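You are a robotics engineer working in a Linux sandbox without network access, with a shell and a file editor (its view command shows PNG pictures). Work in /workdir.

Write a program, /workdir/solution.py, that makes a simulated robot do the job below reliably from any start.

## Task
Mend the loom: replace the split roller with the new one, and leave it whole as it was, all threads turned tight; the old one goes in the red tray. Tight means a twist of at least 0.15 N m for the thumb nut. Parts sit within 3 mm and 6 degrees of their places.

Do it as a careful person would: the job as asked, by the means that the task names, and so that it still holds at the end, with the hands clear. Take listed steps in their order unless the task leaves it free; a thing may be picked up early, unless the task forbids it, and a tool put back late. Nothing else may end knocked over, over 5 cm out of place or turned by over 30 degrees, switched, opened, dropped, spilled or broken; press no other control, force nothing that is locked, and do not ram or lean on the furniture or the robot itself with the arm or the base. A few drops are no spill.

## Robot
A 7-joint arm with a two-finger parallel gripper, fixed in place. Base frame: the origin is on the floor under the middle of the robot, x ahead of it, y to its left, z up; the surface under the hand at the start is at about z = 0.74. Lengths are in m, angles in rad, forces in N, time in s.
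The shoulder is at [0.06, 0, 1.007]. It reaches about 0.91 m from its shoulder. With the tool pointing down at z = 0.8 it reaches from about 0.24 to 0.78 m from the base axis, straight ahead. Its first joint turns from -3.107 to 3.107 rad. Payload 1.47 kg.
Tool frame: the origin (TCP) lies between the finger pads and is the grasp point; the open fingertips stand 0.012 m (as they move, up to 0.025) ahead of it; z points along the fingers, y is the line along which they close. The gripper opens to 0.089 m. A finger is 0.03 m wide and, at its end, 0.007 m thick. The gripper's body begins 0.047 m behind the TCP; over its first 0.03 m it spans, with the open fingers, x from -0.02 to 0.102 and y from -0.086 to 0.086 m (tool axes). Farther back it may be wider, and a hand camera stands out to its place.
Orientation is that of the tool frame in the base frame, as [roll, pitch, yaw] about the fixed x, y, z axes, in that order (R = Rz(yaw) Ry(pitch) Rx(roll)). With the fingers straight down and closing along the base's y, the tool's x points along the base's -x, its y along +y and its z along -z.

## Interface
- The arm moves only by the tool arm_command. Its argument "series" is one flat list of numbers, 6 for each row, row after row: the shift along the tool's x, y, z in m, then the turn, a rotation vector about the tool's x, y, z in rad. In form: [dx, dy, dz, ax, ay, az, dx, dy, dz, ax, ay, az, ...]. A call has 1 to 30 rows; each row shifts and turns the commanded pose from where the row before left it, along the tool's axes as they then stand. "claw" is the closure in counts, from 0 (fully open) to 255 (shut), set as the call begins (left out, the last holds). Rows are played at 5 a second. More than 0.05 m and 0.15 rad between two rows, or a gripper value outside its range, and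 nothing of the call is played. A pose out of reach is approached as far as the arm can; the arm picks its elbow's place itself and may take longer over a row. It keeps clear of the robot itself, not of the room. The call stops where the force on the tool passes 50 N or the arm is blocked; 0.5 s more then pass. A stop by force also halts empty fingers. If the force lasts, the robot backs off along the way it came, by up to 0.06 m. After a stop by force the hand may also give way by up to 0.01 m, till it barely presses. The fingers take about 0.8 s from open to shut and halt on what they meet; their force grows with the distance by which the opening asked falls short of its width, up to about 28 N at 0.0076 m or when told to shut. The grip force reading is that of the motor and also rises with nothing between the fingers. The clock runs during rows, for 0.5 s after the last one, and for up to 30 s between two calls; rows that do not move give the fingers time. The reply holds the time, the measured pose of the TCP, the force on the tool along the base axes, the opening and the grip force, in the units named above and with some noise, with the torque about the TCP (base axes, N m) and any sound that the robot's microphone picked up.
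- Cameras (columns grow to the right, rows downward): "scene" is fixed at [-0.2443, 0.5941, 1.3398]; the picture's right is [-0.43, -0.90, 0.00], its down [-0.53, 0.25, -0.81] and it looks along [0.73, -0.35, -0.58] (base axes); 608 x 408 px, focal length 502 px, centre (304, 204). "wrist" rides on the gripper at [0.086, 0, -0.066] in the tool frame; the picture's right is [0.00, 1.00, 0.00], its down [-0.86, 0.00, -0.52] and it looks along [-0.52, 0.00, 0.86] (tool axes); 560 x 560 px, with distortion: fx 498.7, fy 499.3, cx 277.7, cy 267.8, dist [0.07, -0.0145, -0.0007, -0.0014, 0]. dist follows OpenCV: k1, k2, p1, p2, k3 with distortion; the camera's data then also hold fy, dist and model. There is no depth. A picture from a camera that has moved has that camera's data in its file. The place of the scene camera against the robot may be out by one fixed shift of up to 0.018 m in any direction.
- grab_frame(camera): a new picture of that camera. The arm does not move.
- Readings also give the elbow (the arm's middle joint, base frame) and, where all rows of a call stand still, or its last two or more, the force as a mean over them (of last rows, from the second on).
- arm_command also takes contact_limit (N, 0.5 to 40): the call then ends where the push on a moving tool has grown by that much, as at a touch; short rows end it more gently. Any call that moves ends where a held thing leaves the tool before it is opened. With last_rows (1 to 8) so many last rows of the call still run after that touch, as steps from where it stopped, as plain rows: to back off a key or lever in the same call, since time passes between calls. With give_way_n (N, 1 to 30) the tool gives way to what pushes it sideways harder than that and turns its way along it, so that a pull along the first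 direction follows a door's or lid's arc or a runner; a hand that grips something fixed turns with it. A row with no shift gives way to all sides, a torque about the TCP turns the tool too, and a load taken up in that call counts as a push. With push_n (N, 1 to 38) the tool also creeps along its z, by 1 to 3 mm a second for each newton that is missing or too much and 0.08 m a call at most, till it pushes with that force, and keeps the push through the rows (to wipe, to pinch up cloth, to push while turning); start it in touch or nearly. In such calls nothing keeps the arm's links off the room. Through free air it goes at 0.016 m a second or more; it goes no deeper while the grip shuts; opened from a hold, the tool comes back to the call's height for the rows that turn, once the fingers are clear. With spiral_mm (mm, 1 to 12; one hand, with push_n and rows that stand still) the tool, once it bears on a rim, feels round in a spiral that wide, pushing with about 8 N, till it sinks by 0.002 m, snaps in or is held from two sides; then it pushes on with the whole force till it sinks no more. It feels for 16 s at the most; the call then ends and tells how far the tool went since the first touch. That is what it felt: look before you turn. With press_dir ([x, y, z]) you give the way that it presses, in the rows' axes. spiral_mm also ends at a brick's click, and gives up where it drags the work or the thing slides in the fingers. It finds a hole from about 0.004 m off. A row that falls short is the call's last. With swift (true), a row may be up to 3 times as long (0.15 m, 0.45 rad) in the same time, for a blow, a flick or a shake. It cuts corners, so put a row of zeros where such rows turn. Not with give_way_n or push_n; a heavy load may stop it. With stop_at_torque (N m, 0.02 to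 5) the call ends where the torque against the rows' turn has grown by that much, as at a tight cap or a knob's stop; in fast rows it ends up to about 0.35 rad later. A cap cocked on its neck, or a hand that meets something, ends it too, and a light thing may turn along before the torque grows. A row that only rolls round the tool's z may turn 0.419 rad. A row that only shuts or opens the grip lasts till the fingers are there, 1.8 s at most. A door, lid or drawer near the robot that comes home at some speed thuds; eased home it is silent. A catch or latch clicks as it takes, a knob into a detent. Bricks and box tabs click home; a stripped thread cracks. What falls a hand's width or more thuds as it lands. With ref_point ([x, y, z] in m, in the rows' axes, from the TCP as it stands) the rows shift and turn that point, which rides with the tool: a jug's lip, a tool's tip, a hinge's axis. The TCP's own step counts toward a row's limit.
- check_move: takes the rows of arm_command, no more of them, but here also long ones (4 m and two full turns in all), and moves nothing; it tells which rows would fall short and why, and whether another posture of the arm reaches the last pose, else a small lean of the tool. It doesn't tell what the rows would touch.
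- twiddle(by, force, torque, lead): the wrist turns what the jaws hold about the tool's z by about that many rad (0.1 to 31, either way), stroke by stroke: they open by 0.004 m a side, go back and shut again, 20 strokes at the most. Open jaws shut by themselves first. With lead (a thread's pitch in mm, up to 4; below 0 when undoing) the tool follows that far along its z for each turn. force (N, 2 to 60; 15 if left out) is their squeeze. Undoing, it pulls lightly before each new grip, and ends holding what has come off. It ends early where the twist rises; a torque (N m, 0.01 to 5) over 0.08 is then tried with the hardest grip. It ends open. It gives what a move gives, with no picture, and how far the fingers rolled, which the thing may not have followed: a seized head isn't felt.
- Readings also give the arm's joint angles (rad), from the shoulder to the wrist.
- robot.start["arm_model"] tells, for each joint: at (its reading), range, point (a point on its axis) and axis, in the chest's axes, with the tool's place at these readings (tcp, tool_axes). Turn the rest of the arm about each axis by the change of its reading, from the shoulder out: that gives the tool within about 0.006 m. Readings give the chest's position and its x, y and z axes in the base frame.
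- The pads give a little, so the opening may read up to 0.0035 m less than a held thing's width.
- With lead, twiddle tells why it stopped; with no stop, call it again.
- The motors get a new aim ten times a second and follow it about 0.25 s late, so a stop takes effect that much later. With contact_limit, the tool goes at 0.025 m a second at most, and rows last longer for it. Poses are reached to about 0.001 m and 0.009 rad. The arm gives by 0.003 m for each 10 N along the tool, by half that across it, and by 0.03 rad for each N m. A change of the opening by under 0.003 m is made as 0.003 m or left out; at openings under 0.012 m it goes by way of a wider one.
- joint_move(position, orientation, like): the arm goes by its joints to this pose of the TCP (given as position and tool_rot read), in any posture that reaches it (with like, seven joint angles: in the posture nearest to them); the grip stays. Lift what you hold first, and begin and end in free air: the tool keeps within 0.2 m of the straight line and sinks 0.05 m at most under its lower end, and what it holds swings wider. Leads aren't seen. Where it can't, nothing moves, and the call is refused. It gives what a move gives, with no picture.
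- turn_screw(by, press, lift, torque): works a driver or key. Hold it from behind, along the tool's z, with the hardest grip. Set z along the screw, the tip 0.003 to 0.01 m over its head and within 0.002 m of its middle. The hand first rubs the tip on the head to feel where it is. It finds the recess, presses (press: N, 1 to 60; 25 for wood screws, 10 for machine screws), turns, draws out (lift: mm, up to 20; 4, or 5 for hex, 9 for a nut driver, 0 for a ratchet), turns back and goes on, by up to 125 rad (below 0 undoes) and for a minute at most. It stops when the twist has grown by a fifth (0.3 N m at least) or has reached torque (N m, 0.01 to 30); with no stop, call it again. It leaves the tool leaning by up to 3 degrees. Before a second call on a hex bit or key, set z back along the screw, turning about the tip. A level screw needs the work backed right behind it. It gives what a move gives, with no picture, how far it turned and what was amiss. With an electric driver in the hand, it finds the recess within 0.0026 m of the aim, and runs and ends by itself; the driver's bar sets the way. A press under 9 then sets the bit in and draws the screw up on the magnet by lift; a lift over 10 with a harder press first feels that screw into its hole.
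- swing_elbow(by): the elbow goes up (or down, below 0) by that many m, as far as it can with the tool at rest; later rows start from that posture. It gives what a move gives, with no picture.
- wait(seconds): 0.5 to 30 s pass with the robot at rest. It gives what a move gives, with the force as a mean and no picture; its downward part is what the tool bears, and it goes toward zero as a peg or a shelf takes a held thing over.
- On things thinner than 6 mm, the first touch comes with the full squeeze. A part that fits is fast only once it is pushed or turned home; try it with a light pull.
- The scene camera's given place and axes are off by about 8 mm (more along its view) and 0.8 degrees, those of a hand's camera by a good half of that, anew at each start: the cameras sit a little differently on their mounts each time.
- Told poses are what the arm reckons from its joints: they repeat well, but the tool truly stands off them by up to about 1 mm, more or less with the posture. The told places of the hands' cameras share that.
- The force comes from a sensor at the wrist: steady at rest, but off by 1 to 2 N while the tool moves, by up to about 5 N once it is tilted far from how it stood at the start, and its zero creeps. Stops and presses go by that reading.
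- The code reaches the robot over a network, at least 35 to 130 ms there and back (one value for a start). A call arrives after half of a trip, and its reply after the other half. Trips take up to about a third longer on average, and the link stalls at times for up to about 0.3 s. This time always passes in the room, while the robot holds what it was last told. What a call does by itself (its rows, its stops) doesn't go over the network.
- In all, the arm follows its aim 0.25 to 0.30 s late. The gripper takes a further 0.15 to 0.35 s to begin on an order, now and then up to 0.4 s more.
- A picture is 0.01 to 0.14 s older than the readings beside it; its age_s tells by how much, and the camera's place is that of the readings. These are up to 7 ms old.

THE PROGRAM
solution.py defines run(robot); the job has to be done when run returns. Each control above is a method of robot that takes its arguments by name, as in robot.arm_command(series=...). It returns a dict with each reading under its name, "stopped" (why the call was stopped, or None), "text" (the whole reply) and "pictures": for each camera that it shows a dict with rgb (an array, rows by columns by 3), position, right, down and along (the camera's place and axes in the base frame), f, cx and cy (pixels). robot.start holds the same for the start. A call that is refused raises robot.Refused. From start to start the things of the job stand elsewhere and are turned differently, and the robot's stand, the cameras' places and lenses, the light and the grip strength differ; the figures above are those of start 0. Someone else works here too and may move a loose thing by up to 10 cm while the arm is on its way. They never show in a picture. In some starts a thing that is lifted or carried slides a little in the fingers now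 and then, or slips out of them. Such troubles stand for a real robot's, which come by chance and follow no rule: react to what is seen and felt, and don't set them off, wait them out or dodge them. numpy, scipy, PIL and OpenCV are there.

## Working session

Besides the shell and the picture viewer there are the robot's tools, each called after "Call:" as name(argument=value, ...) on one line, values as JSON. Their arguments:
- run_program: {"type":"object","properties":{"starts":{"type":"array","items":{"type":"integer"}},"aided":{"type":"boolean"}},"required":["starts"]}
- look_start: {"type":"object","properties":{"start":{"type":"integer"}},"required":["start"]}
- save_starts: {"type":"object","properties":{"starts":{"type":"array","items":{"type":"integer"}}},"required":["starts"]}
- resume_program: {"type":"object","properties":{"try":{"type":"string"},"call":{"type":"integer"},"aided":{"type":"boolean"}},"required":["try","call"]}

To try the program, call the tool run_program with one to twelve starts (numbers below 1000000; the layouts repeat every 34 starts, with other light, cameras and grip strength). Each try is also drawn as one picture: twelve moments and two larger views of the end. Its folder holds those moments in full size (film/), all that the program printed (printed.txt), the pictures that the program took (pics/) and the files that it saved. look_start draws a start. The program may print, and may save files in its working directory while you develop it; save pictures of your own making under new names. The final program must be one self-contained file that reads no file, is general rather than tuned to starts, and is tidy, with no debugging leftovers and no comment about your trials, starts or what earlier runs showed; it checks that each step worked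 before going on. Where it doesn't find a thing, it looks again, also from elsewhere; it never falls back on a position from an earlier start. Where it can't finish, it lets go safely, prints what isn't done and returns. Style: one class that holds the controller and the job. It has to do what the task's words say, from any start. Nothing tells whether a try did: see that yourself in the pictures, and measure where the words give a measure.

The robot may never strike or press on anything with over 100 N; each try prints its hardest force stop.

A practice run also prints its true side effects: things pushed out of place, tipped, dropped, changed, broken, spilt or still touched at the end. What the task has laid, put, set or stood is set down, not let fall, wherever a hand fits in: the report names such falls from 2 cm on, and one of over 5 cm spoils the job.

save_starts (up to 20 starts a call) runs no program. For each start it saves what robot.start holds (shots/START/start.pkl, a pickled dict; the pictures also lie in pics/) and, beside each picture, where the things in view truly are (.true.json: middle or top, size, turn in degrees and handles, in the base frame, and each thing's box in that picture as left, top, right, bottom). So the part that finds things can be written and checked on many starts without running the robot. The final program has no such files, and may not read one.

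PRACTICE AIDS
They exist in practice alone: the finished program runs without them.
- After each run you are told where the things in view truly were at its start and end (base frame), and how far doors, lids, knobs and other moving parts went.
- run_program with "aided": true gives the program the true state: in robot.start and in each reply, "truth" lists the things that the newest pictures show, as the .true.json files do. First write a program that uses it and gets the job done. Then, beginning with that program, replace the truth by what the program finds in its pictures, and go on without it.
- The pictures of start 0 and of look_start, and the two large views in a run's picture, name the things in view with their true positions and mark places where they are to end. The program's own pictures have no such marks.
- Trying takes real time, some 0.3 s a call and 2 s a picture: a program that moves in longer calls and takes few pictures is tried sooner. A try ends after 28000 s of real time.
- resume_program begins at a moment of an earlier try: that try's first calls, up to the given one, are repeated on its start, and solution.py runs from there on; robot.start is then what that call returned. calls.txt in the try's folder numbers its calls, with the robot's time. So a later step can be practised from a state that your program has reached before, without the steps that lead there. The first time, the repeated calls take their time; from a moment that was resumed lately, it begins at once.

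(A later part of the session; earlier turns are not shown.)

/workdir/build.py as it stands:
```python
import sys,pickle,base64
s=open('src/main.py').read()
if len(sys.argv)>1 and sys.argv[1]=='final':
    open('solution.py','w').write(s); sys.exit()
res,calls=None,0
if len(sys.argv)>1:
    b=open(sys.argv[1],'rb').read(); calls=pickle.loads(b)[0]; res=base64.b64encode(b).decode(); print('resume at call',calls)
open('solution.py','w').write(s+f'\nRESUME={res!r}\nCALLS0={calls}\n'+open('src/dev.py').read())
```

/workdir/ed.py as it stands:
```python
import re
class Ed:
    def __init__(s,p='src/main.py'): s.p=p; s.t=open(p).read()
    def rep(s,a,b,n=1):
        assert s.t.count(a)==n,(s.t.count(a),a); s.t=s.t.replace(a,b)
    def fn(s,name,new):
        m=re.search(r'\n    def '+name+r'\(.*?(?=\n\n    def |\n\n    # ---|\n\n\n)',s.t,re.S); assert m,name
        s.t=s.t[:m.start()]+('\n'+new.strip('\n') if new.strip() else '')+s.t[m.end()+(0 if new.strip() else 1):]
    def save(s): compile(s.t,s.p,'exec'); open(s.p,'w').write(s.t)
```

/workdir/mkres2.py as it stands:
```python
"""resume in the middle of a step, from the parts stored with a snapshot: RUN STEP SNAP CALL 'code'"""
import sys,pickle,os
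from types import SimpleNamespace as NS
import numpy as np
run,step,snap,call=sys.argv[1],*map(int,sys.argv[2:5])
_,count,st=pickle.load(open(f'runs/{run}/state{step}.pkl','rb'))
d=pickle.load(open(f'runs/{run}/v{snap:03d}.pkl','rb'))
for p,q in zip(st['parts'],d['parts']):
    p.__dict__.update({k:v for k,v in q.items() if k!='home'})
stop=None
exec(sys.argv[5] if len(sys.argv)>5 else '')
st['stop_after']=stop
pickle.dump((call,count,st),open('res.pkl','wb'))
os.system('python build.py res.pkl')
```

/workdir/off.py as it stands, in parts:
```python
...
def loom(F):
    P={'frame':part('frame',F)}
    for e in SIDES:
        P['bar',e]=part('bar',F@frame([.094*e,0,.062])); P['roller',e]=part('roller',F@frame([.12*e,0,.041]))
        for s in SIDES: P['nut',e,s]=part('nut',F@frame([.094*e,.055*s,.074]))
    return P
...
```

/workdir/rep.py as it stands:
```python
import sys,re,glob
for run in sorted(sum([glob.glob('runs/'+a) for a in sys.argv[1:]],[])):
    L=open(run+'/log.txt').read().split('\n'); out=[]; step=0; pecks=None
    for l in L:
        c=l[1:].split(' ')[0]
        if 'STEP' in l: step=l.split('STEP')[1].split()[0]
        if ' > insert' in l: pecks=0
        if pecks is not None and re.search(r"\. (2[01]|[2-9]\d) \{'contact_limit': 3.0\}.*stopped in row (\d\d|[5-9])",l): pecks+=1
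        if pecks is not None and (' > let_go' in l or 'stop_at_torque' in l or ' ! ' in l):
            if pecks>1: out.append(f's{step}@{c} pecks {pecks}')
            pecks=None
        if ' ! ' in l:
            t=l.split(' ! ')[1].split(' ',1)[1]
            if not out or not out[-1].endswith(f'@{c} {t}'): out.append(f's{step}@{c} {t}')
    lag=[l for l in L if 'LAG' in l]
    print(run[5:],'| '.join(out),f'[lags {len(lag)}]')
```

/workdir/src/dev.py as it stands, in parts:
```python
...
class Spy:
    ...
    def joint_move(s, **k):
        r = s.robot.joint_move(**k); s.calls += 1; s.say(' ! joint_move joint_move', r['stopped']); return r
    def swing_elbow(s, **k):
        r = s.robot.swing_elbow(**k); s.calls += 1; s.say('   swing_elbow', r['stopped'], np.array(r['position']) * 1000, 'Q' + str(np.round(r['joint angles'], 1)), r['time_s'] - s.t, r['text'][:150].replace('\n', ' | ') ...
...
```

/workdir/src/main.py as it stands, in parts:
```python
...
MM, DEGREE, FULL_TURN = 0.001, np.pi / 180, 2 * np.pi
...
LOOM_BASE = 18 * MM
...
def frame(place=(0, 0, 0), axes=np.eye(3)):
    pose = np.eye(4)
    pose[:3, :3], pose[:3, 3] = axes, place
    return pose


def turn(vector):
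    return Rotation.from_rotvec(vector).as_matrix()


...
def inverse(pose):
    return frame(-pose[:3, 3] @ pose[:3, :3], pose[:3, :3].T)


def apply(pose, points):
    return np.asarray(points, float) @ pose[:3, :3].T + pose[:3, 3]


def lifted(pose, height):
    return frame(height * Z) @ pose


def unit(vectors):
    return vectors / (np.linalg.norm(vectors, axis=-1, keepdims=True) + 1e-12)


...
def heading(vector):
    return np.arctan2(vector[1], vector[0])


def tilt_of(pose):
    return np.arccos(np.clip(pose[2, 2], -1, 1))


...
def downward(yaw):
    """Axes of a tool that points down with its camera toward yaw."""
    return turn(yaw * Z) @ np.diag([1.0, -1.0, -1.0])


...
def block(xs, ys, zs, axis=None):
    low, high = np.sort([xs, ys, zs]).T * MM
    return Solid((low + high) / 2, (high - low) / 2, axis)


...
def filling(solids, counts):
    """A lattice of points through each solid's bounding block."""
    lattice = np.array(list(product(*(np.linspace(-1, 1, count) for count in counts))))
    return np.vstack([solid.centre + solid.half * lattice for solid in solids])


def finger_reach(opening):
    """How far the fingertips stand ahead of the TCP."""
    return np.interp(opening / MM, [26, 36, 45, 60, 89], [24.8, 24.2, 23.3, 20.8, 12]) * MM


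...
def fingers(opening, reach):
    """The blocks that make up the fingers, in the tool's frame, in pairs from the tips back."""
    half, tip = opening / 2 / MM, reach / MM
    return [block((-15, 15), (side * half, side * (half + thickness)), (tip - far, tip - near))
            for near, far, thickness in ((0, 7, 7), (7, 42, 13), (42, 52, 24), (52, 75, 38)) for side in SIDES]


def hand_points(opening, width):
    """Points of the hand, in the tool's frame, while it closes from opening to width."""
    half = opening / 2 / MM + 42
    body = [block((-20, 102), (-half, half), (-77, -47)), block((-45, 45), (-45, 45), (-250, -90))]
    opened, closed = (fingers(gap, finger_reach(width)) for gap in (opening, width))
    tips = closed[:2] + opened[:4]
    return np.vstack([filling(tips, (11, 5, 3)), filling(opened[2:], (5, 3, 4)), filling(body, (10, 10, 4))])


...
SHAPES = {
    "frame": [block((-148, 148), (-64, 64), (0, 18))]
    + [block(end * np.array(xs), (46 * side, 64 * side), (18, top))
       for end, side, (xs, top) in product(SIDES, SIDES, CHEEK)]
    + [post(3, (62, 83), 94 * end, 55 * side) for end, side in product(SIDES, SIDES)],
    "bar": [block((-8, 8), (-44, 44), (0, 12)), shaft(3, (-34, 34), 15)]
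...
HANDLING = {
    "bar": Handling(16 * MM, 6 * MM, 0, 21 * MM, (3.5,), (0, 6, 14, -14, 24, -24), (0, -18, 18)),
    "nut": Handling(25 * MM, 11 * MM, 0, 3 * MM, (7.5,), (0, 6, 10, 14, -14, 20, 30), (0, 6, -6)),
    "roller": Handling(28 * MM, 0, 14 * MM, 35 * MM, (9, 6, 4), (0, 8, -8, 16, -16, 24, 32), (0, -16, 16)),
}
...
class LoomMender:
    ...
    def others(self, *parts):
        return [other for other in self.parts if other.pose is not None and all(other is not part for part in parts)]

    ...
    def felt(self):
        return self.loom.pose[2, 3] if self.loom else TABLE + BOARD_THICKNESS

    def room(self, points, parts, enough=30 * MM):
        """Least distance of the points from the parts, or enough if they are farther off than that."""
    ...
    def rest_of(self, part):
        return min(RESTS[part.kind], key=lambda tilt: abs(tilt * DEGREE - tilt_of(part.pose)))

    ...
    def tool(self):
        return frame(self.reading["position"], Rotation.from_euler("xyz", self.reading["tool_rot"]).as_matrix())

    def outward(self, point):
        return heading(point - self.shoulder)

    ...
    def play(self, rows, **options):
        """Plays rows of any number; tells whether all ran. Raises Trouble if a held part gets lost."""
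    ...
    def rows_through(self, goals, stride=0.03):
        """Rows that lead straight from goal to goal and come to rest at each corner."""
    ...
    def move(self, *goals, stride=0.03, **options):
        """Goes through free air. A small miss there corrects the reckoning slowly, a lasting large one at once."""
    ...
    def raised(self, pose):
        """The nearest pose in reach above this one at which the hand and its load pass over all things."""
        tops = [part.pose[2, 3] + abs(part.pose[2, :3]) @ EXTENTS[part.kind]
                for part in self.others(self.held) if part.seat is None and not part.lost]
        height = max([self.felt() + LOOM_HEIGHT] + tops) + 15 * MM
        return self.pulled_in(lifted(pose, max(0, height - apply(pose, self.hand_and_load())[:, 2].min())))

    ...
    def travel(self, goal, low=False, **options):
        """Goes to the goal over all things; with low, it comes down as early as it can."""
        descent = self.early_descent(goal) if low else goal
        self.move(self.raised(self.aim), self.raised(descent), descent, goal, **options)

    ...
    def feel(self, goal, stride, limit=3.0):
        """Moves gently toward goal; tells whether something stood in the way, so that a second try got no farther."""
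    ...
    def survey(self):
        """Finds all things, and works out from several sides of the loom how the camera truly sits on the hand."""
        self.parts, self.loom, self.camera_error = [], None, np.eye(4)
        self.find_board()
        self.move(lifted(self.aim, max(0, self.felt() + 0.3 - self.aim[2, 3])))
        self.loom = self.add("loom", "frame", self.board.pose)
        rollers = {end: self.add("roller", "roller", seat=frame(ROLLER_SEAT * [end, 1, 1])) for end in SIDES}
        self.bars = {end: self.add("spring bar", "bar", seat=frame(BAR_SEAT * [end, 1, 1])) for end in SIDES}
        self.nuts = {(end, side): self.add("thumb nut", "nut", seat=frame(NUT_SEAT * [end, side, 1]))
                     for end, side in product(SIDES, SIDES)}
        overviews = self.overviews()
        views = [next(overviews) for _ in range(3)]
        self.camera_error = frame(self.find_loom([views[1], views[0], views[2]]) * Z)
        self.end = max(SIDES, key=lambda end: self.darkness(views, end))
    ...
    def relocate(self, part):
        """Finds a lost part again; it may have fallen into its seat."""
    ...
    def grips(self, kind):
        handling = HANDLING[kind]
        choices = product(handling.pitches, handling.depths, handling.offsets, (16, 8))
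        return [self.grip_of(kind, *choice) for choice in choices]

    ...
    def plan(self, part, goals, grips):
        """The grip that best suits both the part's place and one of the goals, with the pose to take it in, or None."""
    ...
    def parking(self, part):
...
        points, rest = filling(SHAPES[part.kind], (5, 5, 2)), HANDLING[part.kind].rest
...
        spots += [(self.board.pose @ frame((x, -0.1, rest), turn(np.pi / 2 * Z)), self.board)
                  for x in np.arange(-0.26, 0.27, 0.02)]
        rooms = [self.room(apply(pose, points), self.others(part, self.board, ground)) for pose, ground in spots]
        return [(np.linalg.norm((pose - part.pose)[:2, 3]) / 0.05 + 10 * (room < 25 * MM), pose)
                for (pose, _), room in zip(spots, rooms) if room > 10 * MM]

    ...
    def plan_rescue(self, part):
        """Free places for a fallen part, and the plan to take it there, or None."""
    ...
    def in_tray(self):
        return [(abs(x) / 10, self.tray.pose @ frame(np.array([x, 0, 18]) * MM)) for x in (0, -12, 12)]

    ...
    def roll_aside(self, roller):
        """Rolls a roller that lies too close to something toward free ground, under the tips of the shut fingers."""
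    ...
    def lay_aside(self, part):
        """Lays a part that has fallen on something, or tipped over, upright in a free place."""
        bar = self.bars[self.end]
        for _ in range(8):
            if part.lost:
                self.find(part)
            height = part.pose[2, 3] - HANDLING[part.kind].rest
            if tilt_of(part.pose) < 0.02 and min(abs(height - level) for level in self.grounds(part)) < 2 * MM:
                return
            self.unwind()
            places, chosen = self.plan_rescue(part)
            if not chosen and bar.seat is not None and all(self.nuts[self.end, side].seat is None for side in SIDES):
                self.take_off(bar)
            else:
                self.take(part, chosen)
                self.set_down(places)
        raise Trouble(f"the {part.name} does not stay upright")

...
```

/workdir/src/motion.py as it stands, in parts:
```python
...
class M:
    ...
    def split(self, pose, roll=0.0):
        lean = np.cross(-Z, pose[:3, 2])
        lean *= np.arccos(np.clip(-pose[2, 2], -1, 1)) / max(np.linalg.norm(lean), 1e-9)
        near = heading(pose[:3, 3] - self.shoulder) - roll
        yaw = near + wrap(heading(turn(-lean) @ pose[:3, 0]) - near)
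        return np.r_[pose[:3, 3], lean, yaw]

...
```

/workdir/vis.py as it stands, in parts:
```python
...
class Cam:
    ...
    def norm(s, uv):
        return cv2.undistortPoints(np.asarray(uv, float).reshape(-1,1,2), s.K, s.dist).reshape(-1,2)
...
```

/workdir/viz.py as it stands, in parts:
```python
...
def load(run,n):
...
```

View /workdir/o.png

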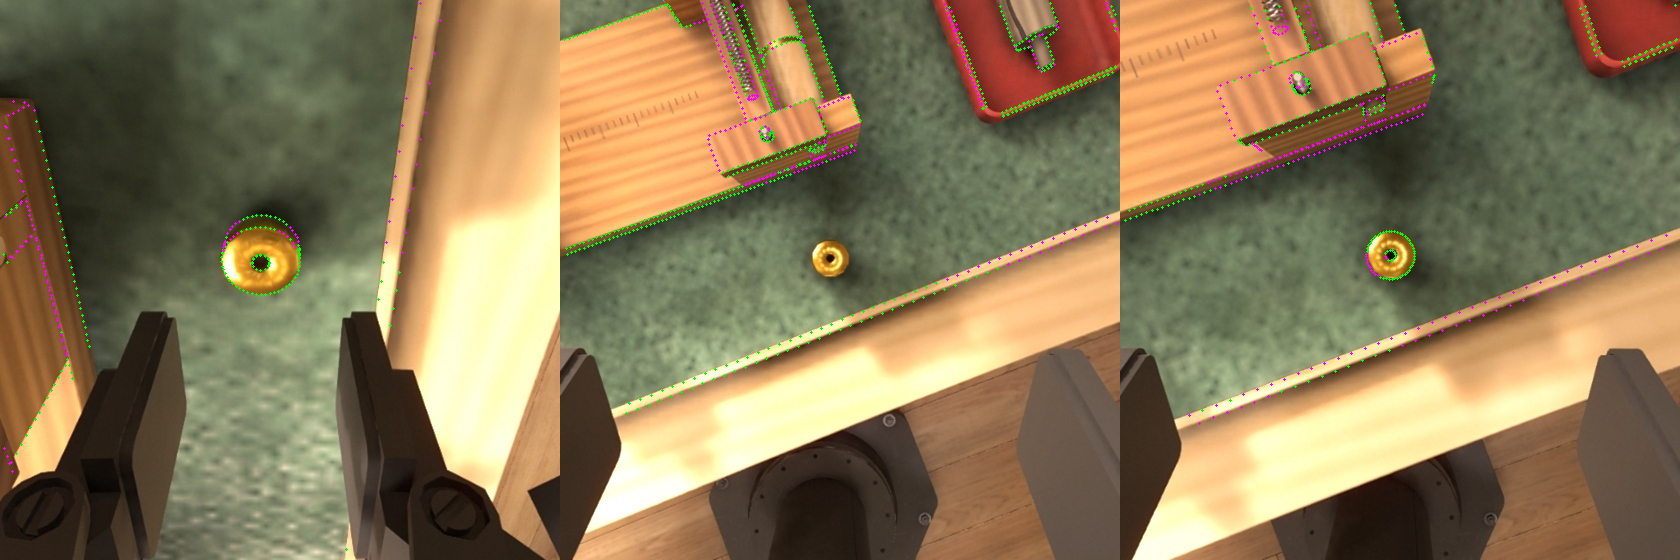

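```bash
cd /workdir && cat > e40.py <<'E'
from ed import Ed
e=Ed()
e.rep('''    half = opening / 2 / MM + 42
    body = [block((-20, 102), (-half, half), (-77, -47)), block((-45, 45), (-45, 45), (-250, -90))]
''','''    front, links = 42 + opening / 2 / MM, 72 + opening / 6 / MM
    body = [block((-20, 102), (-front, front), (-77, -47)), block((-20, 20), (-links, links), (-77, -47)),
            block((-45, 45), (-45, 45), (-250, -90))]
''')
e.fn('unwind','''    def straighten(self):
        """Takes the arm, high over the table, to a posture in which its three rolling joints are far from their stops."""
        self.play(self.rows_through([lifted(self.raised(self.aim), 0.08)]))
        yaw = float(self.outward(self.aim[:3, 3]))
        place = np.r_[self.shoulder[:2] + 0.5 * turn(yaw * Z)[:2, 0], self.felt() + 0.32]
        with suppress(self.robot.Refused):
            self.reading = self.robot.joint_move(position=place.tolist(), orientation=[np.pi, 0, yaw],
                                                 like=[yaw, 0.2, 0, 1.6, 0, 1.3, 0])
        self.aim = self.tool()

    def unwind(self):
        """Raises an elbow that has drifted aside, and straightens an arm that has wound itself up."""
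        def drift():
            return abs(np.array(self.reading["joint angles"])[[2, 4]]).max()

        if drift() > 0.5:
            self.reading = self.robot.swing_elbow(by=0.2)
        if drift() > 1.4:
            self.straighten()
''')
e.rep('''        self.move(lifted(self.aim, max(0, self.felt() + 0.3 - self.aim[2, 3])))
''','''        self.straighten()
''')
e.rep('''                self.unwind()
                for part in self.parts:
                    if part.lost and action != self.survey:
                        self.relocate(part)
''','''                if action != self.survey:
                    self.unwind()
                    for part in self.parts:
                        if part.lost:
                            self.relocate(part)
''')
e.rep('''"""Free places on the board's near edge, or the loom's base for an upright long part; near is cheap."""''','''"""Free places on the board's near edge, or the loom's base for an upright long part; near is cheap."""''')
e.save()
E
python e40.py; awk 'length>120{print FILENAME": "FNR": "$0}' src/main.py
cat > t17.py <<'E'
"""plans for recorded loose-part situations, old model against new"""
import re,glob,time,sys,importlib.util
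import viz
from viz import *
spec=importlib.util.spec_from_file_location('old','src/main_v6.py'); O=importlib.util.module_from_spec(spec); spec.loader.exec_module(O)
cases=[]
for f in sorted(glob.glob('runs/03[0135]_*/log.txt')+glob.glob('runs/040_*/log.txt')):
    run=f.split('/')[1]; L=open(f).read().split('\n'); want=None
    for l in L:
        m=re.search(r"recognise \[\d+, \d+, (\d+)\] (.*?) \('at', array\(\[(.*?)\]",l)
        if m and int(m.group(1))>12: cases.append((run,int(m.group(1)),m.group(2),np.array(eval(m.group(3)))/1000))
print(len(cases)); k=int(sys.argv[1])
for run,n,name,at in cases[k::2]:
    try: m,v=load(run,n+1)
    except FileNotFoundError: continue
    st=pickle.load(open(sorted(glob.glob(f'runs/{run}/state*.pkl'))[-1],'rb'))[2]
    for a in ('shoulder','arm_length','hand_length','hand_offset'): setattr(m,a,st[a])
    m.failed=[]; m.held=None
    P=[p for p in m.parts if p.name==name and p.pose is not None and np.linalg.norm(p.pose[:3,3]-at)<.004]
    if not P or m.tray.pose is None: continue
    part=P[0]; out=[]
    for cls in (O.LoomMender,M.LoomMender):
        m.__class__=cls
        if part.kind=='roller':
            ch=m.plan(part,m.in_tray() if 'split' in name else [(0,m.loom.pose@part.home)],m.grips('roller')); t=0
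        else:
            pl,ch=m.plan_rescue(part); t=round(np.degrees(M.tilt_of(pl[0][1]))) if pl else None
        out.append((t,round(float(ch[0].cost),1)) if ch else None)
    if (out[0] is None)!=(out[1] is None) or out[1] is None or out[0][0]!=out[1][0] or out[1][1]>out[0][1]+1:
        print(run,n,name,(M.apply(M.inverse(m.loom.pose),at)*1000).round(),round(np.degrees(M.tilt_of(part.pose))),out,flush=True)
E
(timeout 570 python t17.py 0 > a.txt 2>&1 &) ; timeout 570 python t17.py 1 > b.txt 2>&1; sleep 5; cat a.txt b.txt
```

```text
src/main.py: 726:         """Takes the arm, high over the table, to a posture in which its three rolling joints are far from their stops."""
src/main.py: 1028:         spots = [(lifted(self.loom.pose, LOOM_BASE + rest), self.loom)] * (part.kind != "nut" and not self.rest_of(part))
156
156
031_start114 40 thumb nut [112.  -2.  60.] 52 [(52, 2.8), (0, 6.4)]
035_start125 54 split roller [163.  -8.  14.] 0 [(0, 1.7), None]
035_start126 56 split roller [254.  -2.  18.] 0 [(0, 0.0), (0, 1.7)]
035_start136 62 split roller [213.  11.  13.] 0 [(0, 0.0), None]
```

```bash
cd /workdir && pgrep -f t17.py; cat > e41.py <<'E'
from ed import Ed
e=Ed()
e.rep('''"""Takes the arm, high over the table, to a posture in which its three rolling joints are far from their stops."""''','''"""Takes the arm, high over the table, to a posture with its rolling joints far from their stops."""''')
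e.rep('''        spots = [(lifted(self.loom.pose, LOOM_BASE + rest), self.loom)] * (part.kind != "nut" and not self.rest_of(part))
        spots += [(self.board.pose @ frame((x, -0.1, rest), turn(np.pi / 2 * Z)), self.board)
                  for x in np.arange(-0.26, 0.27, 0.02)]
''','''        spots = [(self.board.pose @ frame((x, -0.1, rest), turn(np.pi / 2 * Z)), self.board)
                 for x in np.arange(-0.26, 0.27, 0.02)]
        if part.kind != "nut" and not self.rest_of(part):
            spots.append((lifted(self.loom.pose, LOOM_BASE + rest), self.loom))
''')
e.save()
E
python e41.py; awk 'length>120{print FILENAME": "FNR": "$0}' src/main.py; sed -i "s/s.robot.say(' ! joint_move joint_move', r\['stopped'\])/s.robot.say('   joint_move', r['stopped'], np.array(r['position']) * 1000, 'Q' + str(np.round(r['joint angles'], 1)), r['time_s'] - s.t)/" src/dev.py; grep -n "joint_move" src/dev.py | cut -c1-200; python build.py
```

```text
19:    def joint_move(s, **k):
20:        r = s.robot.joint_move(**k); s.calls += 1; s.say(' ! joint_move joint_move', r['stopped']); return r
```

Call:
run_program(starts=[142,139,149,150,151,152], aided=true)

```text
start 142: the program ran to its end; ended at 1107 s after 564 calls; force stops 0; side effects: none; picture: runs/041_start142/film.png
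truly, at the start (base frame, m): roller middle [0.435, 0.534, 0.793], turned 45.0 degrees; spring bar middle [0.453, 0.515, 0.823], turned -45.0 degrees; roller middle [0.284, 0.622, 0.766], turned 23.0 degrees; spring bar middle [0.586, 0.383, 0.823], turned -45.0 degrees; thumb nut middle [0.414, 0.477, 0.834], turned -45.0 degrees; thumb nut middle [0.492, 0.554, 0.834], turned -45.0 degrees; thumb nut middle [0.547, 0.344, 0.834], turned -45.0 degrees; thumb nut middle [0.625, 0.421, 0.834], turned -45.0 degrees; split roller middle [0.605, 0.364, 0.793], turned 45.0 degrees; scrap tray top [0.714, 0.247, 0.756], turned -45.0 degrees; red tray middle [0.714, 0.247, 0.763], turned -45.0 degrees
truly, at the end (base frame, m): roller middle [0.435, 0.535, 0.793], turned 45.0 degrees; spring bar middle [0.453, 0.517, 0.823], turned -45.0 degrees; roller middle [0.606, 0.367, 0.793], turned 45.0 degrees; spring bar middle [0.586, 0.385, 0.823], turned -45.0 degrees; thumb nut middle [0.414, 0.478, 0.834], turned -66.0 degrees; thumb nut middle [0.492, 0.556, 0.834], turned -67.0 degrees; thumb nut middle [0.548, 0.345, 0.834], turned 170.0 degrees; thumb nut middle [0.625, 0.424, 0.834], turned 58.0 degrees; split roller middle [0.714, 0.249, 0.77], turned 45.0 degrees; scrap tray top [0.714, 0.248, 0.756], turned -45.0 degrees; loom frame middle [0.52, 0.451, 0.793], turned -45.0 degrees; green project board middle [0.509, 0.411, 0.748], turned -45.0 degrees; red tray middle [0.714, 0.248, 0.763], turned -45.0 degrees; leaflet middle [0.786, 0.615, 0.873], turned -39.0 degrees
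Trying again: the spring bar slipped out of the fingers.
Trying again: the new roller slipped out of the fingers.
Trying again: there is no way to grip the new roller.
The loom is mended.

start 139: the program ran to its end; ended at 771 s after 436 calls; force stops 0; side effects: none; picture: runs/041_start139/film.png
truly, at the start (base frame, m): roller middle [0.399, 0.428, 0.793], turned 45.0 degrees; spring bar middle [0.418, 0.409, 0.823], turned -45.0 degrees; roller middle [0.258, 0.411, 0.766], turned 155.0 degrees; spring bar middle [0.551, 0.276, 0.823], turned -45.0 degrees; thumb nut middle [0.379, 0.371, 0.834], turned -45.0 degrees; thumb nut middle [0.457, 0.448, 0.834], turned -45.0 degrees; thumb nut middle [0.512, 0.238, 0.834], turned -45.0 degrees; thumb nut middle [0.59, 0.315, 0.834], turned -45.0 degrees; split roller middle [0.569, 0.258, 0.793], turned 45.0 degrees; scrap tray top [0.679, 0.141, 0.756], turned -45.0 degrees
truly, at the end (base frame, m): roller middle [0.398, 0.427, 0.793], turned 45.0 degrees; spring bar middle [0.416, 0.408, 0.823], turned -45.0 degrees; roller middle [0.566, 0.255, 0.793], turned 45.0 degrees; spring bar middle [0.548, 0.274, 0.823], turned -46.0 degrees; thumb nut middle [0.456, 0.447, 0.834], turned -71.0 degrees; thumb nut middle [0.509, 0.236, 0.834], turned 103.0 degrees; thumb nut middle [0.588, 0.313, 0.834], turned 163.0 degrees; split roller middle [0.677, 0.139, 0.77], turned 45.0 degrees; scrap tray top [0.679, 0.141, 0.756], turned -45.0 degrees; loom frame middle [0.483, 0.341, 0.793], turned -45.0 degrees; green project board middle [0.474, 0.304, 0.748], turned -45.0 degrees; red tray middle [0.679, 0.141, 0.763], turned -45.0 degrees; leaflet middle [0.708, 0.51, 0.873], turned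 -39.0 degrees
Trying again: the fingers did not close on the thumb nut.
The loom is mended.

start 149: the program ran to its end; ended at 774 s after 425 calls; force stops 0; side effects: none; picture: runs/041_start149/film.png
truly, at the start (base frame, m): roller middle [0.435, 0.463, 0.793], turned 45.0 degrees; spring bar middle [0.453, 0.445, 0.823], turned -45.0 degrees; roller middle [0.295, 0.488, 0.766], turned -63.0 degrees; spring bar middle [0.586, 0.312, 0.823], turned -45.0 degrees; thumb nut middle [0.414, 0.406, 0.834], turned -45.0 degrees; thumb nut middle [0.492, 0.484, 0.834], turned -45.0 degrees; thumb nut middle [0.547, 0.273, 0.834], turned -45.0 degrees; thumb nut middle [0.625, 0.351, 0.834], turned -45.0 degrees; split roller middle [0.604, 0.294, 0.793], turned 45.0 degrees; scrap tray top [0.714, 0.177, 0.756], turned -45.0 degrees
truly, at the end (base frame, m): roller middle [0.436, 0.462, 0.793], turned 45.0 degrees; spring bar middle [0.455, 0.443, 0.823], turned -45.0 degrees; roller middle [0.605, 0.291, 0.793], turned -135.0 degrees; spring bar middle [0.587, 0.309, 0.823], turned -46.0 degrees; thumb nut middle [0.416, 0.404, 0.834], turned -68.0 degrees; thumb nut middle [0.548, 0.271, 0.834], turned -77.0 degrees; thumb nut middle [0.626, 0.348, 0.834], turned -40.0 degrees; split roller middle [0.714, 0.177, 0.77], turned 45.0 degrees; scrap tray top [0.714, 0.177, 0.756], turned -45.0 degrees; loom frame middle [0.521, 0.376, 0.793], turned -45.0 degrees; green project board middle [0.509, 0.339, 0.748], turned -45.0 degrees; red tray middle [0.714, 0.177, 0.763], turned -45.0 degrees; leaflet middle [0.729, 0.576, 0.873], turned -54.0 degrees
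Trying again: the thumb nut slipped out of the fingers.
The loom is mended.

start 150: the program ran to its end; ended at 812 s after 443 calls; force stops 0; side effects: none; picture: runs/041_start150/film.png
truly, at the start (base frame, m): roller middle [0.329, 0.499, 0.793], turned 45.0 degrees; spring bar middle [0.347, 0.48, 0.823], turned -45.0 degrees; roller middle [0.174, 0.467, 0.766], turned 69.0 degrees; spring bar middle [0.48, 0.347, 0.823], turned -45.0 degrees; thumb nut middle [0.308, 0.441, 0.834], turned -45.0 degrees; thumb nut middle [0.386, 0.519, 0.834], turned -45.0 degrees; thumb nut middle [0.441, 0.308, 0.834], turned -45.0 degrees; thumb nut middle [0.519, 0.386, 0.834], turned -45.0 degrees; split roller middle [0.498, 0.329, 0.793], turned 45.0 degrees; scrap tray top [0.608, 0.212, 0.756], turned -45.0 degrees; red tray middle [0.608, 0.212, 0.763], turned -45.0 degrees; green project board middle [0.403, 0.375, 0.748], turned -45.0 degrees; loom frame middle [0.414, 0.414, 0.793], turned -45.0 degrees
truly, at the end (base frame, m): spring bar middle [0.344, 0.483, 0.823], turned -45.0 degrees; roller middle [0.494, 0.33, 0.793], turned 45.0 degrees; spring bar middle [0.475, 0.349, 0.823], turned -45.0 degrees; thumb nut middle [0.436, 0.31, 0.834], turned -83.0 degrees; thumb nut middle [0.515, 0.387, 0.834], turned 69.0 degrees; split roller middle [0.614, 0.206, 0.77], turned 45.0 degrees; scrap tray top [0.608, 0.213, 0.756], turned -45.0 degrees; loom frame middle [0.41, 0.416, 0.793], turned -45.0 degrees; green project board middle [0.403, 0.375, 0.748], turned -45.0 degrees; red tray middle [0.608, 0.213, 0.763], turned -45.0 degrees; leaflet middle [0.581, 0.624, 0.873], turned -35.0 degrees
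Trying again: the split roller slipped out of the fingers.
The loom is mended.

start 151: the program ran to its end; ended at 870 s after 466 calls; force stops 0; side effects: none; picture: runs/041_start151/film.png
truly, at the start (base frame, m): roller middle [0.364, 0.534, 0.793], turned 45.0 degrees; spring bar middle [0.383, 0.516, 0.823], turned -45.0 degrees; roller middle [0.187, 0.606, 0.766], turned 111.0 degrees; spring bar middle [0.515, 0.383, 0.823], turned -45.0 degrees; thumb nut middle [0.344, 0.477, 0.834], turned -45.0 degrees; thumb nut middle [0.421, 0.554, 0.834], turned -45.0 degrees; thumb nut middle [0.477, 0.344, 0.834], turned -45.0 degrees; thumb nut middle [0.554, 0.421, 0.834], turned -45.0 degrees; split roller middle [0.534, 0.364, 0.793], turned 45.0 degrees; scrap tray top [0.643, 0.247, 0.756], turned -45.0 degrees; red tray middle [0.643, 0.247, 0.763], turned -45.0 degrees; green project board middle [0.438, 0.41, 0.748], turned -45.0 degrees; loom frame middle [0.449, 0.449, 0.793], turned -45.0 degrees
truly, at the end (base frame, m): roller middle [0.366, 0.534, 0.793], turned 45.0 degrees; spring bar middle [0.384, 0.515, 0.823], turned -45.0 degrees; roller middle [0.536, 0.364, 0.793], turned 46.0 degrees; spring bar middle [0.519, 0.384, 0.823], turned -45.0 degrees; thumb nut middle [0.346, 0.476, 0.834], turned -64.0 degrees; thumb nut middle [0.423, 0.554, 0.834], turned -69.0 degrees; thumb nut middle [0.48, 0.344, 0.834], turned -145.0 degrees; thumb nut middle [0.557, 0.422, 0.834], turned -139.0 degrees; split roller middle [0.645, 0.248, 0.77], turned 45.0 degrees; loom frame middle [0.451, 0.449, 0.793], turned -45.0 degrees; green project board middle [0.439, 0.41, 0.748], turned -45.0 degrees; leaflet middle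 [0.693, 0.552, 0.873], turned -47.0 degrees; red tray middle [0.644, 0.248, 0.763], turned -45.0 degrees
Trying again: the thumb nut slipped out of the fingers.
The loom is mended.

start 152: the program ran to its end; ended at 725 s after 432 calls; force stops 0; side effects: none; picture: runs/041_start152/film.png
truly, at the start (base frame, m): roller middle [0.293, 0.463, 0.793], turned 45.0 degrees; spring bar middle [0.312, 0.445, 0.823], turned -45.0 degrees; roller middle [0.207, 0.609, 0.766], turned -130.0 degrees; spring bar middle [0.445, 0.312, 0.823], turned -45.0 degrees; thumb nut middle [0.273, 0.406, 0.834], turned -45.0 degrees; thumb nut middle [0.351, 0.484, 0.834], turned -45.0 degrees; thumb nut middle [0.406, 0.273, 0.834], turned -45.0 degrees; thumb nut middle [0.484, 0.351, 0.834], turned -45.0 degrees; split roller middle [0.463, 0.294, 0.793], turned 45.0 degrees; scrap tray top [0.573, 0.177, 0.756], turned -45.0 degrees; red tray middle [0.573, 0.177, 0.763], turned -45.0 degrees; green project board middle [0.368, 0.339, 0.748], turned -45.0 degrees; loom frame middle [0.378, 0.378, 0.793], turned -45.0 degrees
truly, at the end (base frame, m): roller middle [0.291, 0.465, 0.793], turned 45.0 degrees; spring bar middle [0.31, 0.447, 0.823], turned -45.0 degrees; roller middle [0.461, 0.296, 0.793], turned -135.0 degrees; spring bar middle [0.443, 0.315, 0.823], turned -45.0 degrees; thumb nut middle [0.271, 0.408, 0.834], turned -68.0 degrees; thumb nut middle [0.349, 0.486, 0.834], turned -68.0 degrees; thumb nut middle [0.404, 0.275, 0.834], turned 110.0 degrees; thumb nut middle [0.482, 0.353, 0.834], turned 159.0 degrees; split roller middle [0.572, 0.178, 0.77], turned 45.0 degrees; loom frame middle [0.376, 0.381, 0.793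], turned -45.0 degrees; green project board middle [0.368, 0.34, 0.748], turned -45.0 degrees; red tray middle [0.573, 0.177, 0.763], turned -45.0 degrees; leaflet middle [0.628, 0.538, 0.873], turned -58.0 degrees
The loom is mended.
```

```bash
cd /workdir && python rep.py '041_*'; grep -B7 -A2 -m1 "did not close" runs/041_start139/log.txt | sed "s/  */ /g" | cut -c1-190; echo; for r in 041_start150 040_start143 040_start148; do awk '/STEP 5/,/STEP 6/' runs/$r/log.txt | grep -A3 "> set_down" | head -4 | sed "s/  */ /g"| cut -c1-200;  awk '/STEP 5/,/STEP 6/' runs/$r/log.txt | grep "recognise \[[0-9]*, .*split\|recognise.*tray\|> take" | sed 's/array//g; s/, .err.*//' | cut -c1-110 | head -5; done; head -5 runs/041_start142/log.txt | cut -c1-200
```

```text
041_start139 s1@2 joint_move None| s9@310 the fingers did not close on the thumb nut [lags 1]
041_start142 s1@2 joint_move None| s4@217 the spring bar slipped out of the fingers| s6@260 the new roller slipped out of the fingers| s6@276 there is no way to grip the new roller| s7@324 pecks 3| s8@348 pecks 3 [lags 1]
041_start149 s1@2 joint_move None| s2@81 the thumb nut slipped out of the fingers [lags 0]
041_start150 s1@2 joint_move None| s3@90 joint_move None| s4@165 joint_move None| s5@188 the split roller slipped out of the fingers [lags 2]
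041_start151 s1@2 joint_move None| s7@237 pecks 3| s8@248 the thumb nut slipped out of the fingers [lags 0]
041_start152 s1@2 joint_move None| s3@98 joint_move None| s4@173 joint_move None [lags 0]
[305 548s] > take thumb nut
[306 553s] . 19 {'claw': 149} [499.9 133.1 840. ] F [0.31, 0.45, -0.57] T 0.0 w 0.0365 q7 0.04 
[307 553s] snap 62
[307 553s] fit [62] nut 1 0.75 moved [-0.1 -0.2 -0. 0. 0. 0. ] err [-0.9 -0.4 -0.2]
[308 554s] . 2 [500.6 134. 804.7] F [0.3, 0.1, -0.6] T -0.01 w 0.0365 q7 0.045 
[309 556s] . 9 {'contact_limit': 3.0} [500.1 133.4 779.8] F [0.1, 0.4, -0.2] T 0.0 w 0.0365 q7 0.047 
[310 558s] . 1 {'claw': 255} [500.1 133.5 779.7] F [0.22, 0.41, -0.23] T 0.0 w 0.0 q7 0.047 
[310 558s] ! take the fingers did not close on the thumb nut
[310 558s] ! pick the fingers did not close on the thumb nut
[310 558s] > stand_clear

[187 358s] > set_down
[188 361s] . 14 [554.5 267.6 814.4] F [0.1, -0.1, 0.4] T 0.02 w 0.0 q7 -0.278 ['stopped in row 12: the held thing left the tool; the command']
[188 361s] ! set_down the split roller slipped out of the fingers
[188 361s] > stand_clear
[181 344s]     recognise [37] tray ('at', ([606.2, 213.6, 749.9]), 'tilt', 0.0
[181 344s]  > take split roller
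[201 391s]     recognise [41, 42, 43] split roller ('at', ([533.8, 290.7, 763.9]), 'tilt', 0.4
[203 403s]     recognise [44] tray ('at', ([606.3, 213.9, 749.9]), 'tilt', 0.0
[203 403s]  > take split roller
[207 419s] > set_down
[208 422s] . 14 [643.8 317.5 814.5] F [-0.1, -0.2, -0.6] T -0.01 w 0.0276 q7 -0.166 
[209 422s] snap 46
[209 422s] in hand vs aim [-0.8 0.3 0.3 14.4 -0. 3.3] roller err [ 1.3 -0.2 -0.2]
[188 382s]     recognise [41] tray ('at', ([644. , 316.7, 751.4]), 'tilt', 0.0
[188 382s]  > take split roller
[201 405s]     recognise [44] tray ('at', ([643.9, 317.4, 751.4]), 'tilt', 0.0
[201 405s]  > take split roller
[217 435s]     recognise [48] tray ('at', ([643.9, 317.6, 751.4]), 'tilt', 0.0
[199 374s] > set_down
[200 377s] . 14 [678. 284. 815.] F [0.1, -0.1, -0.5] T 0.01 w 0.0277 q7 -0.304 
[201 377s] snap 42
[201 377s] in hand vs aim [-0.8 1.6 0.5 11.9 0. 2.5] roller err [ 0.2 -0.5 1. ]
[178 336s]     recognise [37] tray ('at', ([678.7, 283.4, 752.3]), 'tilt', 0.0
[178 336s]  > take split roller
[193 359s]     recognise [40] tray ('at', ([678.6, 283.5, 752.3]), 'tilt', 0.0
[193 359s]  > take split roller
[209 390s]     recognise [44] tray ('at', ([678.6, 283.6, 752.3]), 'tilt', 0.0
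[0 0s] STEP 1 survey
[0 0s]  > survey
[1 1s]       . 3  [ 464.4   47.8 1106.7] F [-0.3, 0.0, -0.1] T 0.0 w 0.0888 q7 -2.553 Q[ 1.5 -0.6 -1.   1.9 -0.5  1.6 -2.6] 
[2 1s]  ! joint_move joint_move None
[3 8s]       . 11 {'claw': 0} [ 676.9  253.5 1070.8] F [0.11, 0.47, 0.22] T -0.05 w 0.0888 q7 -0.562  
```

```bash
cd /workdir && awk '/STEP 6/,/STEP 7/' runs/041_start142/log.txt | grep -v "snap\|examine\|fit \[\|sits\|> plan" | sed "s/stopped in row \([0-9]*\): \(.\{12\}\).*/STOP \1/; s/  */ /g; s/array//g" | cut -c1-150 | sed -n 8,70p | grep -v "'claw': 0"
```

```text
[258 510s] . 1 {'claw': 255} [285.5 620.8 782.1] F [-0.03, -0.64, 0.02] T 0.0 w 0.0278 q7 1.026 
[259 511s] . 3 {'contact_limit': 5} [285.7 621.1 789.4] F [-0.1, -0.2, -0.8] T 0.0 w 0.0278 q7 1.025 
[259 511s] > insert
[260 514s] . 24 [386.2 540.5 886.8] F [-0.1, -0.3, -0.2] T -0.01 w 0.0 q7 0.684 ['heard: thud', 'STOP 10
[260 514s] ! insert the new roller slipped out of the fingers
[260 514s] > stand_clear
[261 514s] . 1 [386.1 540.6 886.8] F [-0.18, -0.27, -0.22] T -0.01 w 0.0 q7 0.684 
[261 514s] > relocate new roller
[263 517s] > find new roller
[265 521s] recognise [55] new roller ('at', ([361.7, 535.2, 767.1]), 'tilt', 1.3, 'err', ([-0.3, 0.2, 1.1])) cpu 5.8
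[271 540s] recognise [56, 57, 58] new roller ('at', ([361.9, 535. , 765.4]), 'tilt', 0.1, 'err', ([-0.1, -0. , -0.6])) cpu 9.6
[271 540s] > pick new roller
[271 540s] > roll_aside new roller
[272 575s] . 18 {'claw': 255} [361.8 534.9 818.9] F [-0.02, -0.23, -0.32] T 0.0 w 0.0 q7 -0.679 
[273 579s] . 17 {'contact_limit': 3.0} [361.7 535.2 803.6] F [-0.4, -0.3, 0.3] T 0.0 w 0.0 q7 -0.672 ['STOP 17
[274 580s] . 4 {'contact_limit': 3.0} [361.6 535.5 803.6] F [-0.6, -0.7, 0.0] T 0.01 w 0.0 q7 -0.672 ['STOP 3
[275 583s] . 13 {'push_n': 3} [348.2 558.2 803.4] F [-0.1, 0.3, 2.8] T -0.01 w 0.0 q7 -0.649 
[276 584s] . 4 [348.3 557.2 817.2] F [0.1, 0.0, 0.1] T 0.0 w 0.0 q7 -0.656 
[276 584s] LAG [-0.8 -0.4 1. 0. -1.7 -0. ]
[276 584s] > take new roller
[276 584s] ! take there is no way to grip the new roller
[276 584s] ! pick there is no way to grip the new roller
[276 584s] > stand_clear
[276 584s] > let_go
[277 586s] . 1 {'claw': 129} [348.3 557.2 817.2] F [0.0, -0.18, 0.02] T 0.0 w 0.044 q7 -0.663 
[278 588s] . 6 [348.1 557.1 877.2] F [-0.13, -0.43, 0.16] T 0.0 w 0.044 q7 -0.7 
[279 588s] swing_elbow None [348.4 557. 876.9] Q[ 0.8 0.6 0.3 1.4 -0.2 1.1 -0.9] 1.3999999999999773 time_s: 589.1 | position: [0.3484, 0.557, 0.8769] 
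[280 590s] . 1 [348.4 556.7 881.1] F [0.0, -0.3, 0.1] T 0.0 w 0.044 q7 -0.901 
[280 590s] > relocate new roller
[282 594s] > find new roller
[284 597s] recognise [60] new roller ('at', ([355.2, 546.2, 766.6]), 'tilt', 0.1, 'err', ([0.2, 0.2, 0.6])) cpu 6.2
[290 617s] recognise [61, 62, 63] new roller ('at', ([355.1, 546.3, 765.1]), 'tilt', 0.2, 'err', ([ 0.1, 0.3, -0.9])) cpu 10.7
[290 617s] > pick new roller
[290 617s] plan 3.17 [ 0. -16. 20.7 0. 0. 0. ] 0.036000000000000004 spin 12.0 cpu 5.6
[290 617s] > take new roller
[291 637s] . 14 {'claw': 152} [333.1 552.3 844.2] F [-0.3, -0.07, -0.17] T 0.01 w 0.0355 q7 0.773 
[293 638s] . 2 [337.3 546.4 810.5] F [-0.5, -0.3, 0.5] T 0.02 w 0.0355 q7 0.789 
[294 641s] . 9 {'contact_limit': 3.0} [339.9 542.1 786.6] F [-0.2, -0.3, 0.0] T 0.01 w 0.0355 q7 0.794 
[295 642s] . 1 {'claw': 255} [339.9 542.1 786.6] F [-0.12, -0.12, 0.15] T 0.0 w 0.0281 q7 0.796 
[296 643s] . 3 {'contact_limit': 5} [339.8 542.1 794.2] F [-0.6, -0.1, -0.5] T 0.01 w 0.0281 q7 0.791 
[296 643s] > insert
[297 648s] . 21 [594.9 354.4 860.4] F [-0.1, -0.23, -0.58] T 0.0 w 0.0281 q7 -0.126 
[298 648s] in hand vs aim [ 0.5 -1.1 -0.3 7.9 0. -2.7] roller err [1.1 0.8 0.3]
[299 650s] . 3 [595.5 355.8 853.4] F [-0.4, -0.36, -0.31] T 0.01 w 0.0281 q7 -0.12 
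[300 657s] . 30 {'contact_limit': 3.0} [596. 355.8 815.7] F [0.0, -0.4, -0.7] T 0.01 w 0.0281 q7 -0.117 
[301 658s] . 6 {'contact_limit': 3.0} [596.1 356. 814.6] F [-0.5, -0.7, 0.1] T 0.0 w 0.0281 q7 -0.115 ['STOP 4
[302 660s] . 6 {'contact_limit': 3.0} [596.5 356.3 814.7] F [-0.2, -0.8, 1.1] T 0.02 w 0.0281 q7 -0.119 ['STOP 4
[302 660s] > let_go
[303 661s] . 1 {'claw': 152} [595.4 355.9 813.8] F [-0.14, -0.31, 0.09] T 0.0 w 0.0355 q7 -0.119 
[304 662s] . 6 [595.4 356.7 873.9] F [-0.4, -0.13, -0.12] T 0.0 w 0.0355 q7 -0.127 
[305 662s] STEP 7 put_in spring bar
```

```bash
cd /workdir && cat > e42.py <<'E'
from ed import Ed
e=Ed()
e.fn('roll_aside','''    def roll_aside(self, roller):
        """Rolls a roller that lies too close to something toward free ground, under the tips of the shut fingers."""
        across, points = unit(np.cross(roller.pose[:3, 1], Z)), apply(roller.pose, filling(SHAPES["roller"], (3, 9, 3)))
        way = max(across, -across, key=lambda way: self.room(points + 11 * MM * way, self.others(roller, self.board)))
        top = roller.pose[:3, 3] + (HANDLING["roller"].rest + finger_reach(0)) * Z + 4 * MM * way
        tool = frame(top, downward(heading(across * np.sign(across @ (top - self.shoulder)))))
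        self.travel(self.raised(tool), claw=255)
        if self.feel(lifted(tool, -5 * MM), 1.2 * MM) and self.tool()[2, 3] < top[2] + 5 * MM:
            self.play(self.rows_through([frame(22 * MM * way) @ self.aim], 2 * MM), push_n=3)
        self.aim = self.tool()
        self.move(lifted(self.aim, 15 * MM), stride=5 * MM)
''')
e.save()
E
python e42.py;  awk 'length>120{print FILENAME": "FNR": "$0}' src/main.py; python mkres2.py 035_start136 5 63 292 "stop=5; st['tray'].pose=[q for q in pickle.load(open('runs/035_start136/v064.pkl','rb'))['parts'] if q['name']=='tray'][0]['pose']"
```

```text
resume at call 292
```

Call:
resume_program(try="035_start136", call=292, aided=true)

```text
start 136: the program ran to its end; ended at 833 s after 59 calls; force stops 0; side effects: none; picture: runs/042_start136/film.png
truly, at the start (base frame, m): roller middle [0.364, 0.463, 0.793], turned 45.0 degrees; spring bar middle [0.383, 0.445, 0.823], turned -45.0 degrees; roller middle [0.212, 0.455, 0.766], turned -89.0 degrees; spring bar middle [0.515, 0.312, 0.823], turned -45.0 degrees; thumb nut middle [0.344, 0.406, 0.834], turned -45.0 degrees; thumb nut middle [0.421, 0.484, 0.834], turned -45.0 degrees; thumb nut middle [0.477, 0.273, 0.834], turned -45.0 degrees; thumb nut middle [0.554, 0.351, 0.834], turned -45.0 degrees; split roller middle [0.534, 0.294, 0.793], turned 45.0 degrees; scrap tray top [0.643, 0.177, 0.756], turned -45.0 degrees; red tray middle [0.643, 0.177, 0.763], turned -45.0 degrees; green project board middle [0.438, 0.339, 0.748], turned -45.0 degrees; loom frame middle [0.449, 0.378, 0.793], turned -45.0 degrees
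truly, at the end (base frame, m): roller middle [0.364, 0.463, 0.793], turned 45.0 degrees; spring bar middle [0.383, 0.445, 0.823], turned -45.0 degrees; roller middle [0.212, 0.455, 0.766], turned -89.0 degrees; spring bar middle [0.31, 0.326, 0.761], turned 45.0 degrees; thumb nut middle [0.344, 0.406, 0.834], turned -45.0 degrees; thumb nut middle [0.421, 0.484, 0.834], turned -45.0 degrees; thumb nut middle [0.466, 0.17, 0.76], turned 52.0 degrees; split roller middle [0.643, 0.18, 0.77], turned 45.0 degrees; scrap tray top [0.644, 0.177, 0.756], turned -45.0 degrees; red tray middle [0.644, 0.177, 0.763], turned -45.0 degrees; green project board middle [0.438, 0.339, 0.748], turned -45.0 degrees; loom frame middle [0.449, 0.378, 0.793], turned -45.0 degrees; leaflet middle [0.695, 0.491, 0.873], turned -39.0 degrees
Trying again: there is no way to grip the split roller.
Trying again: there is no way to grip the split roller.
The loom is mended.
```

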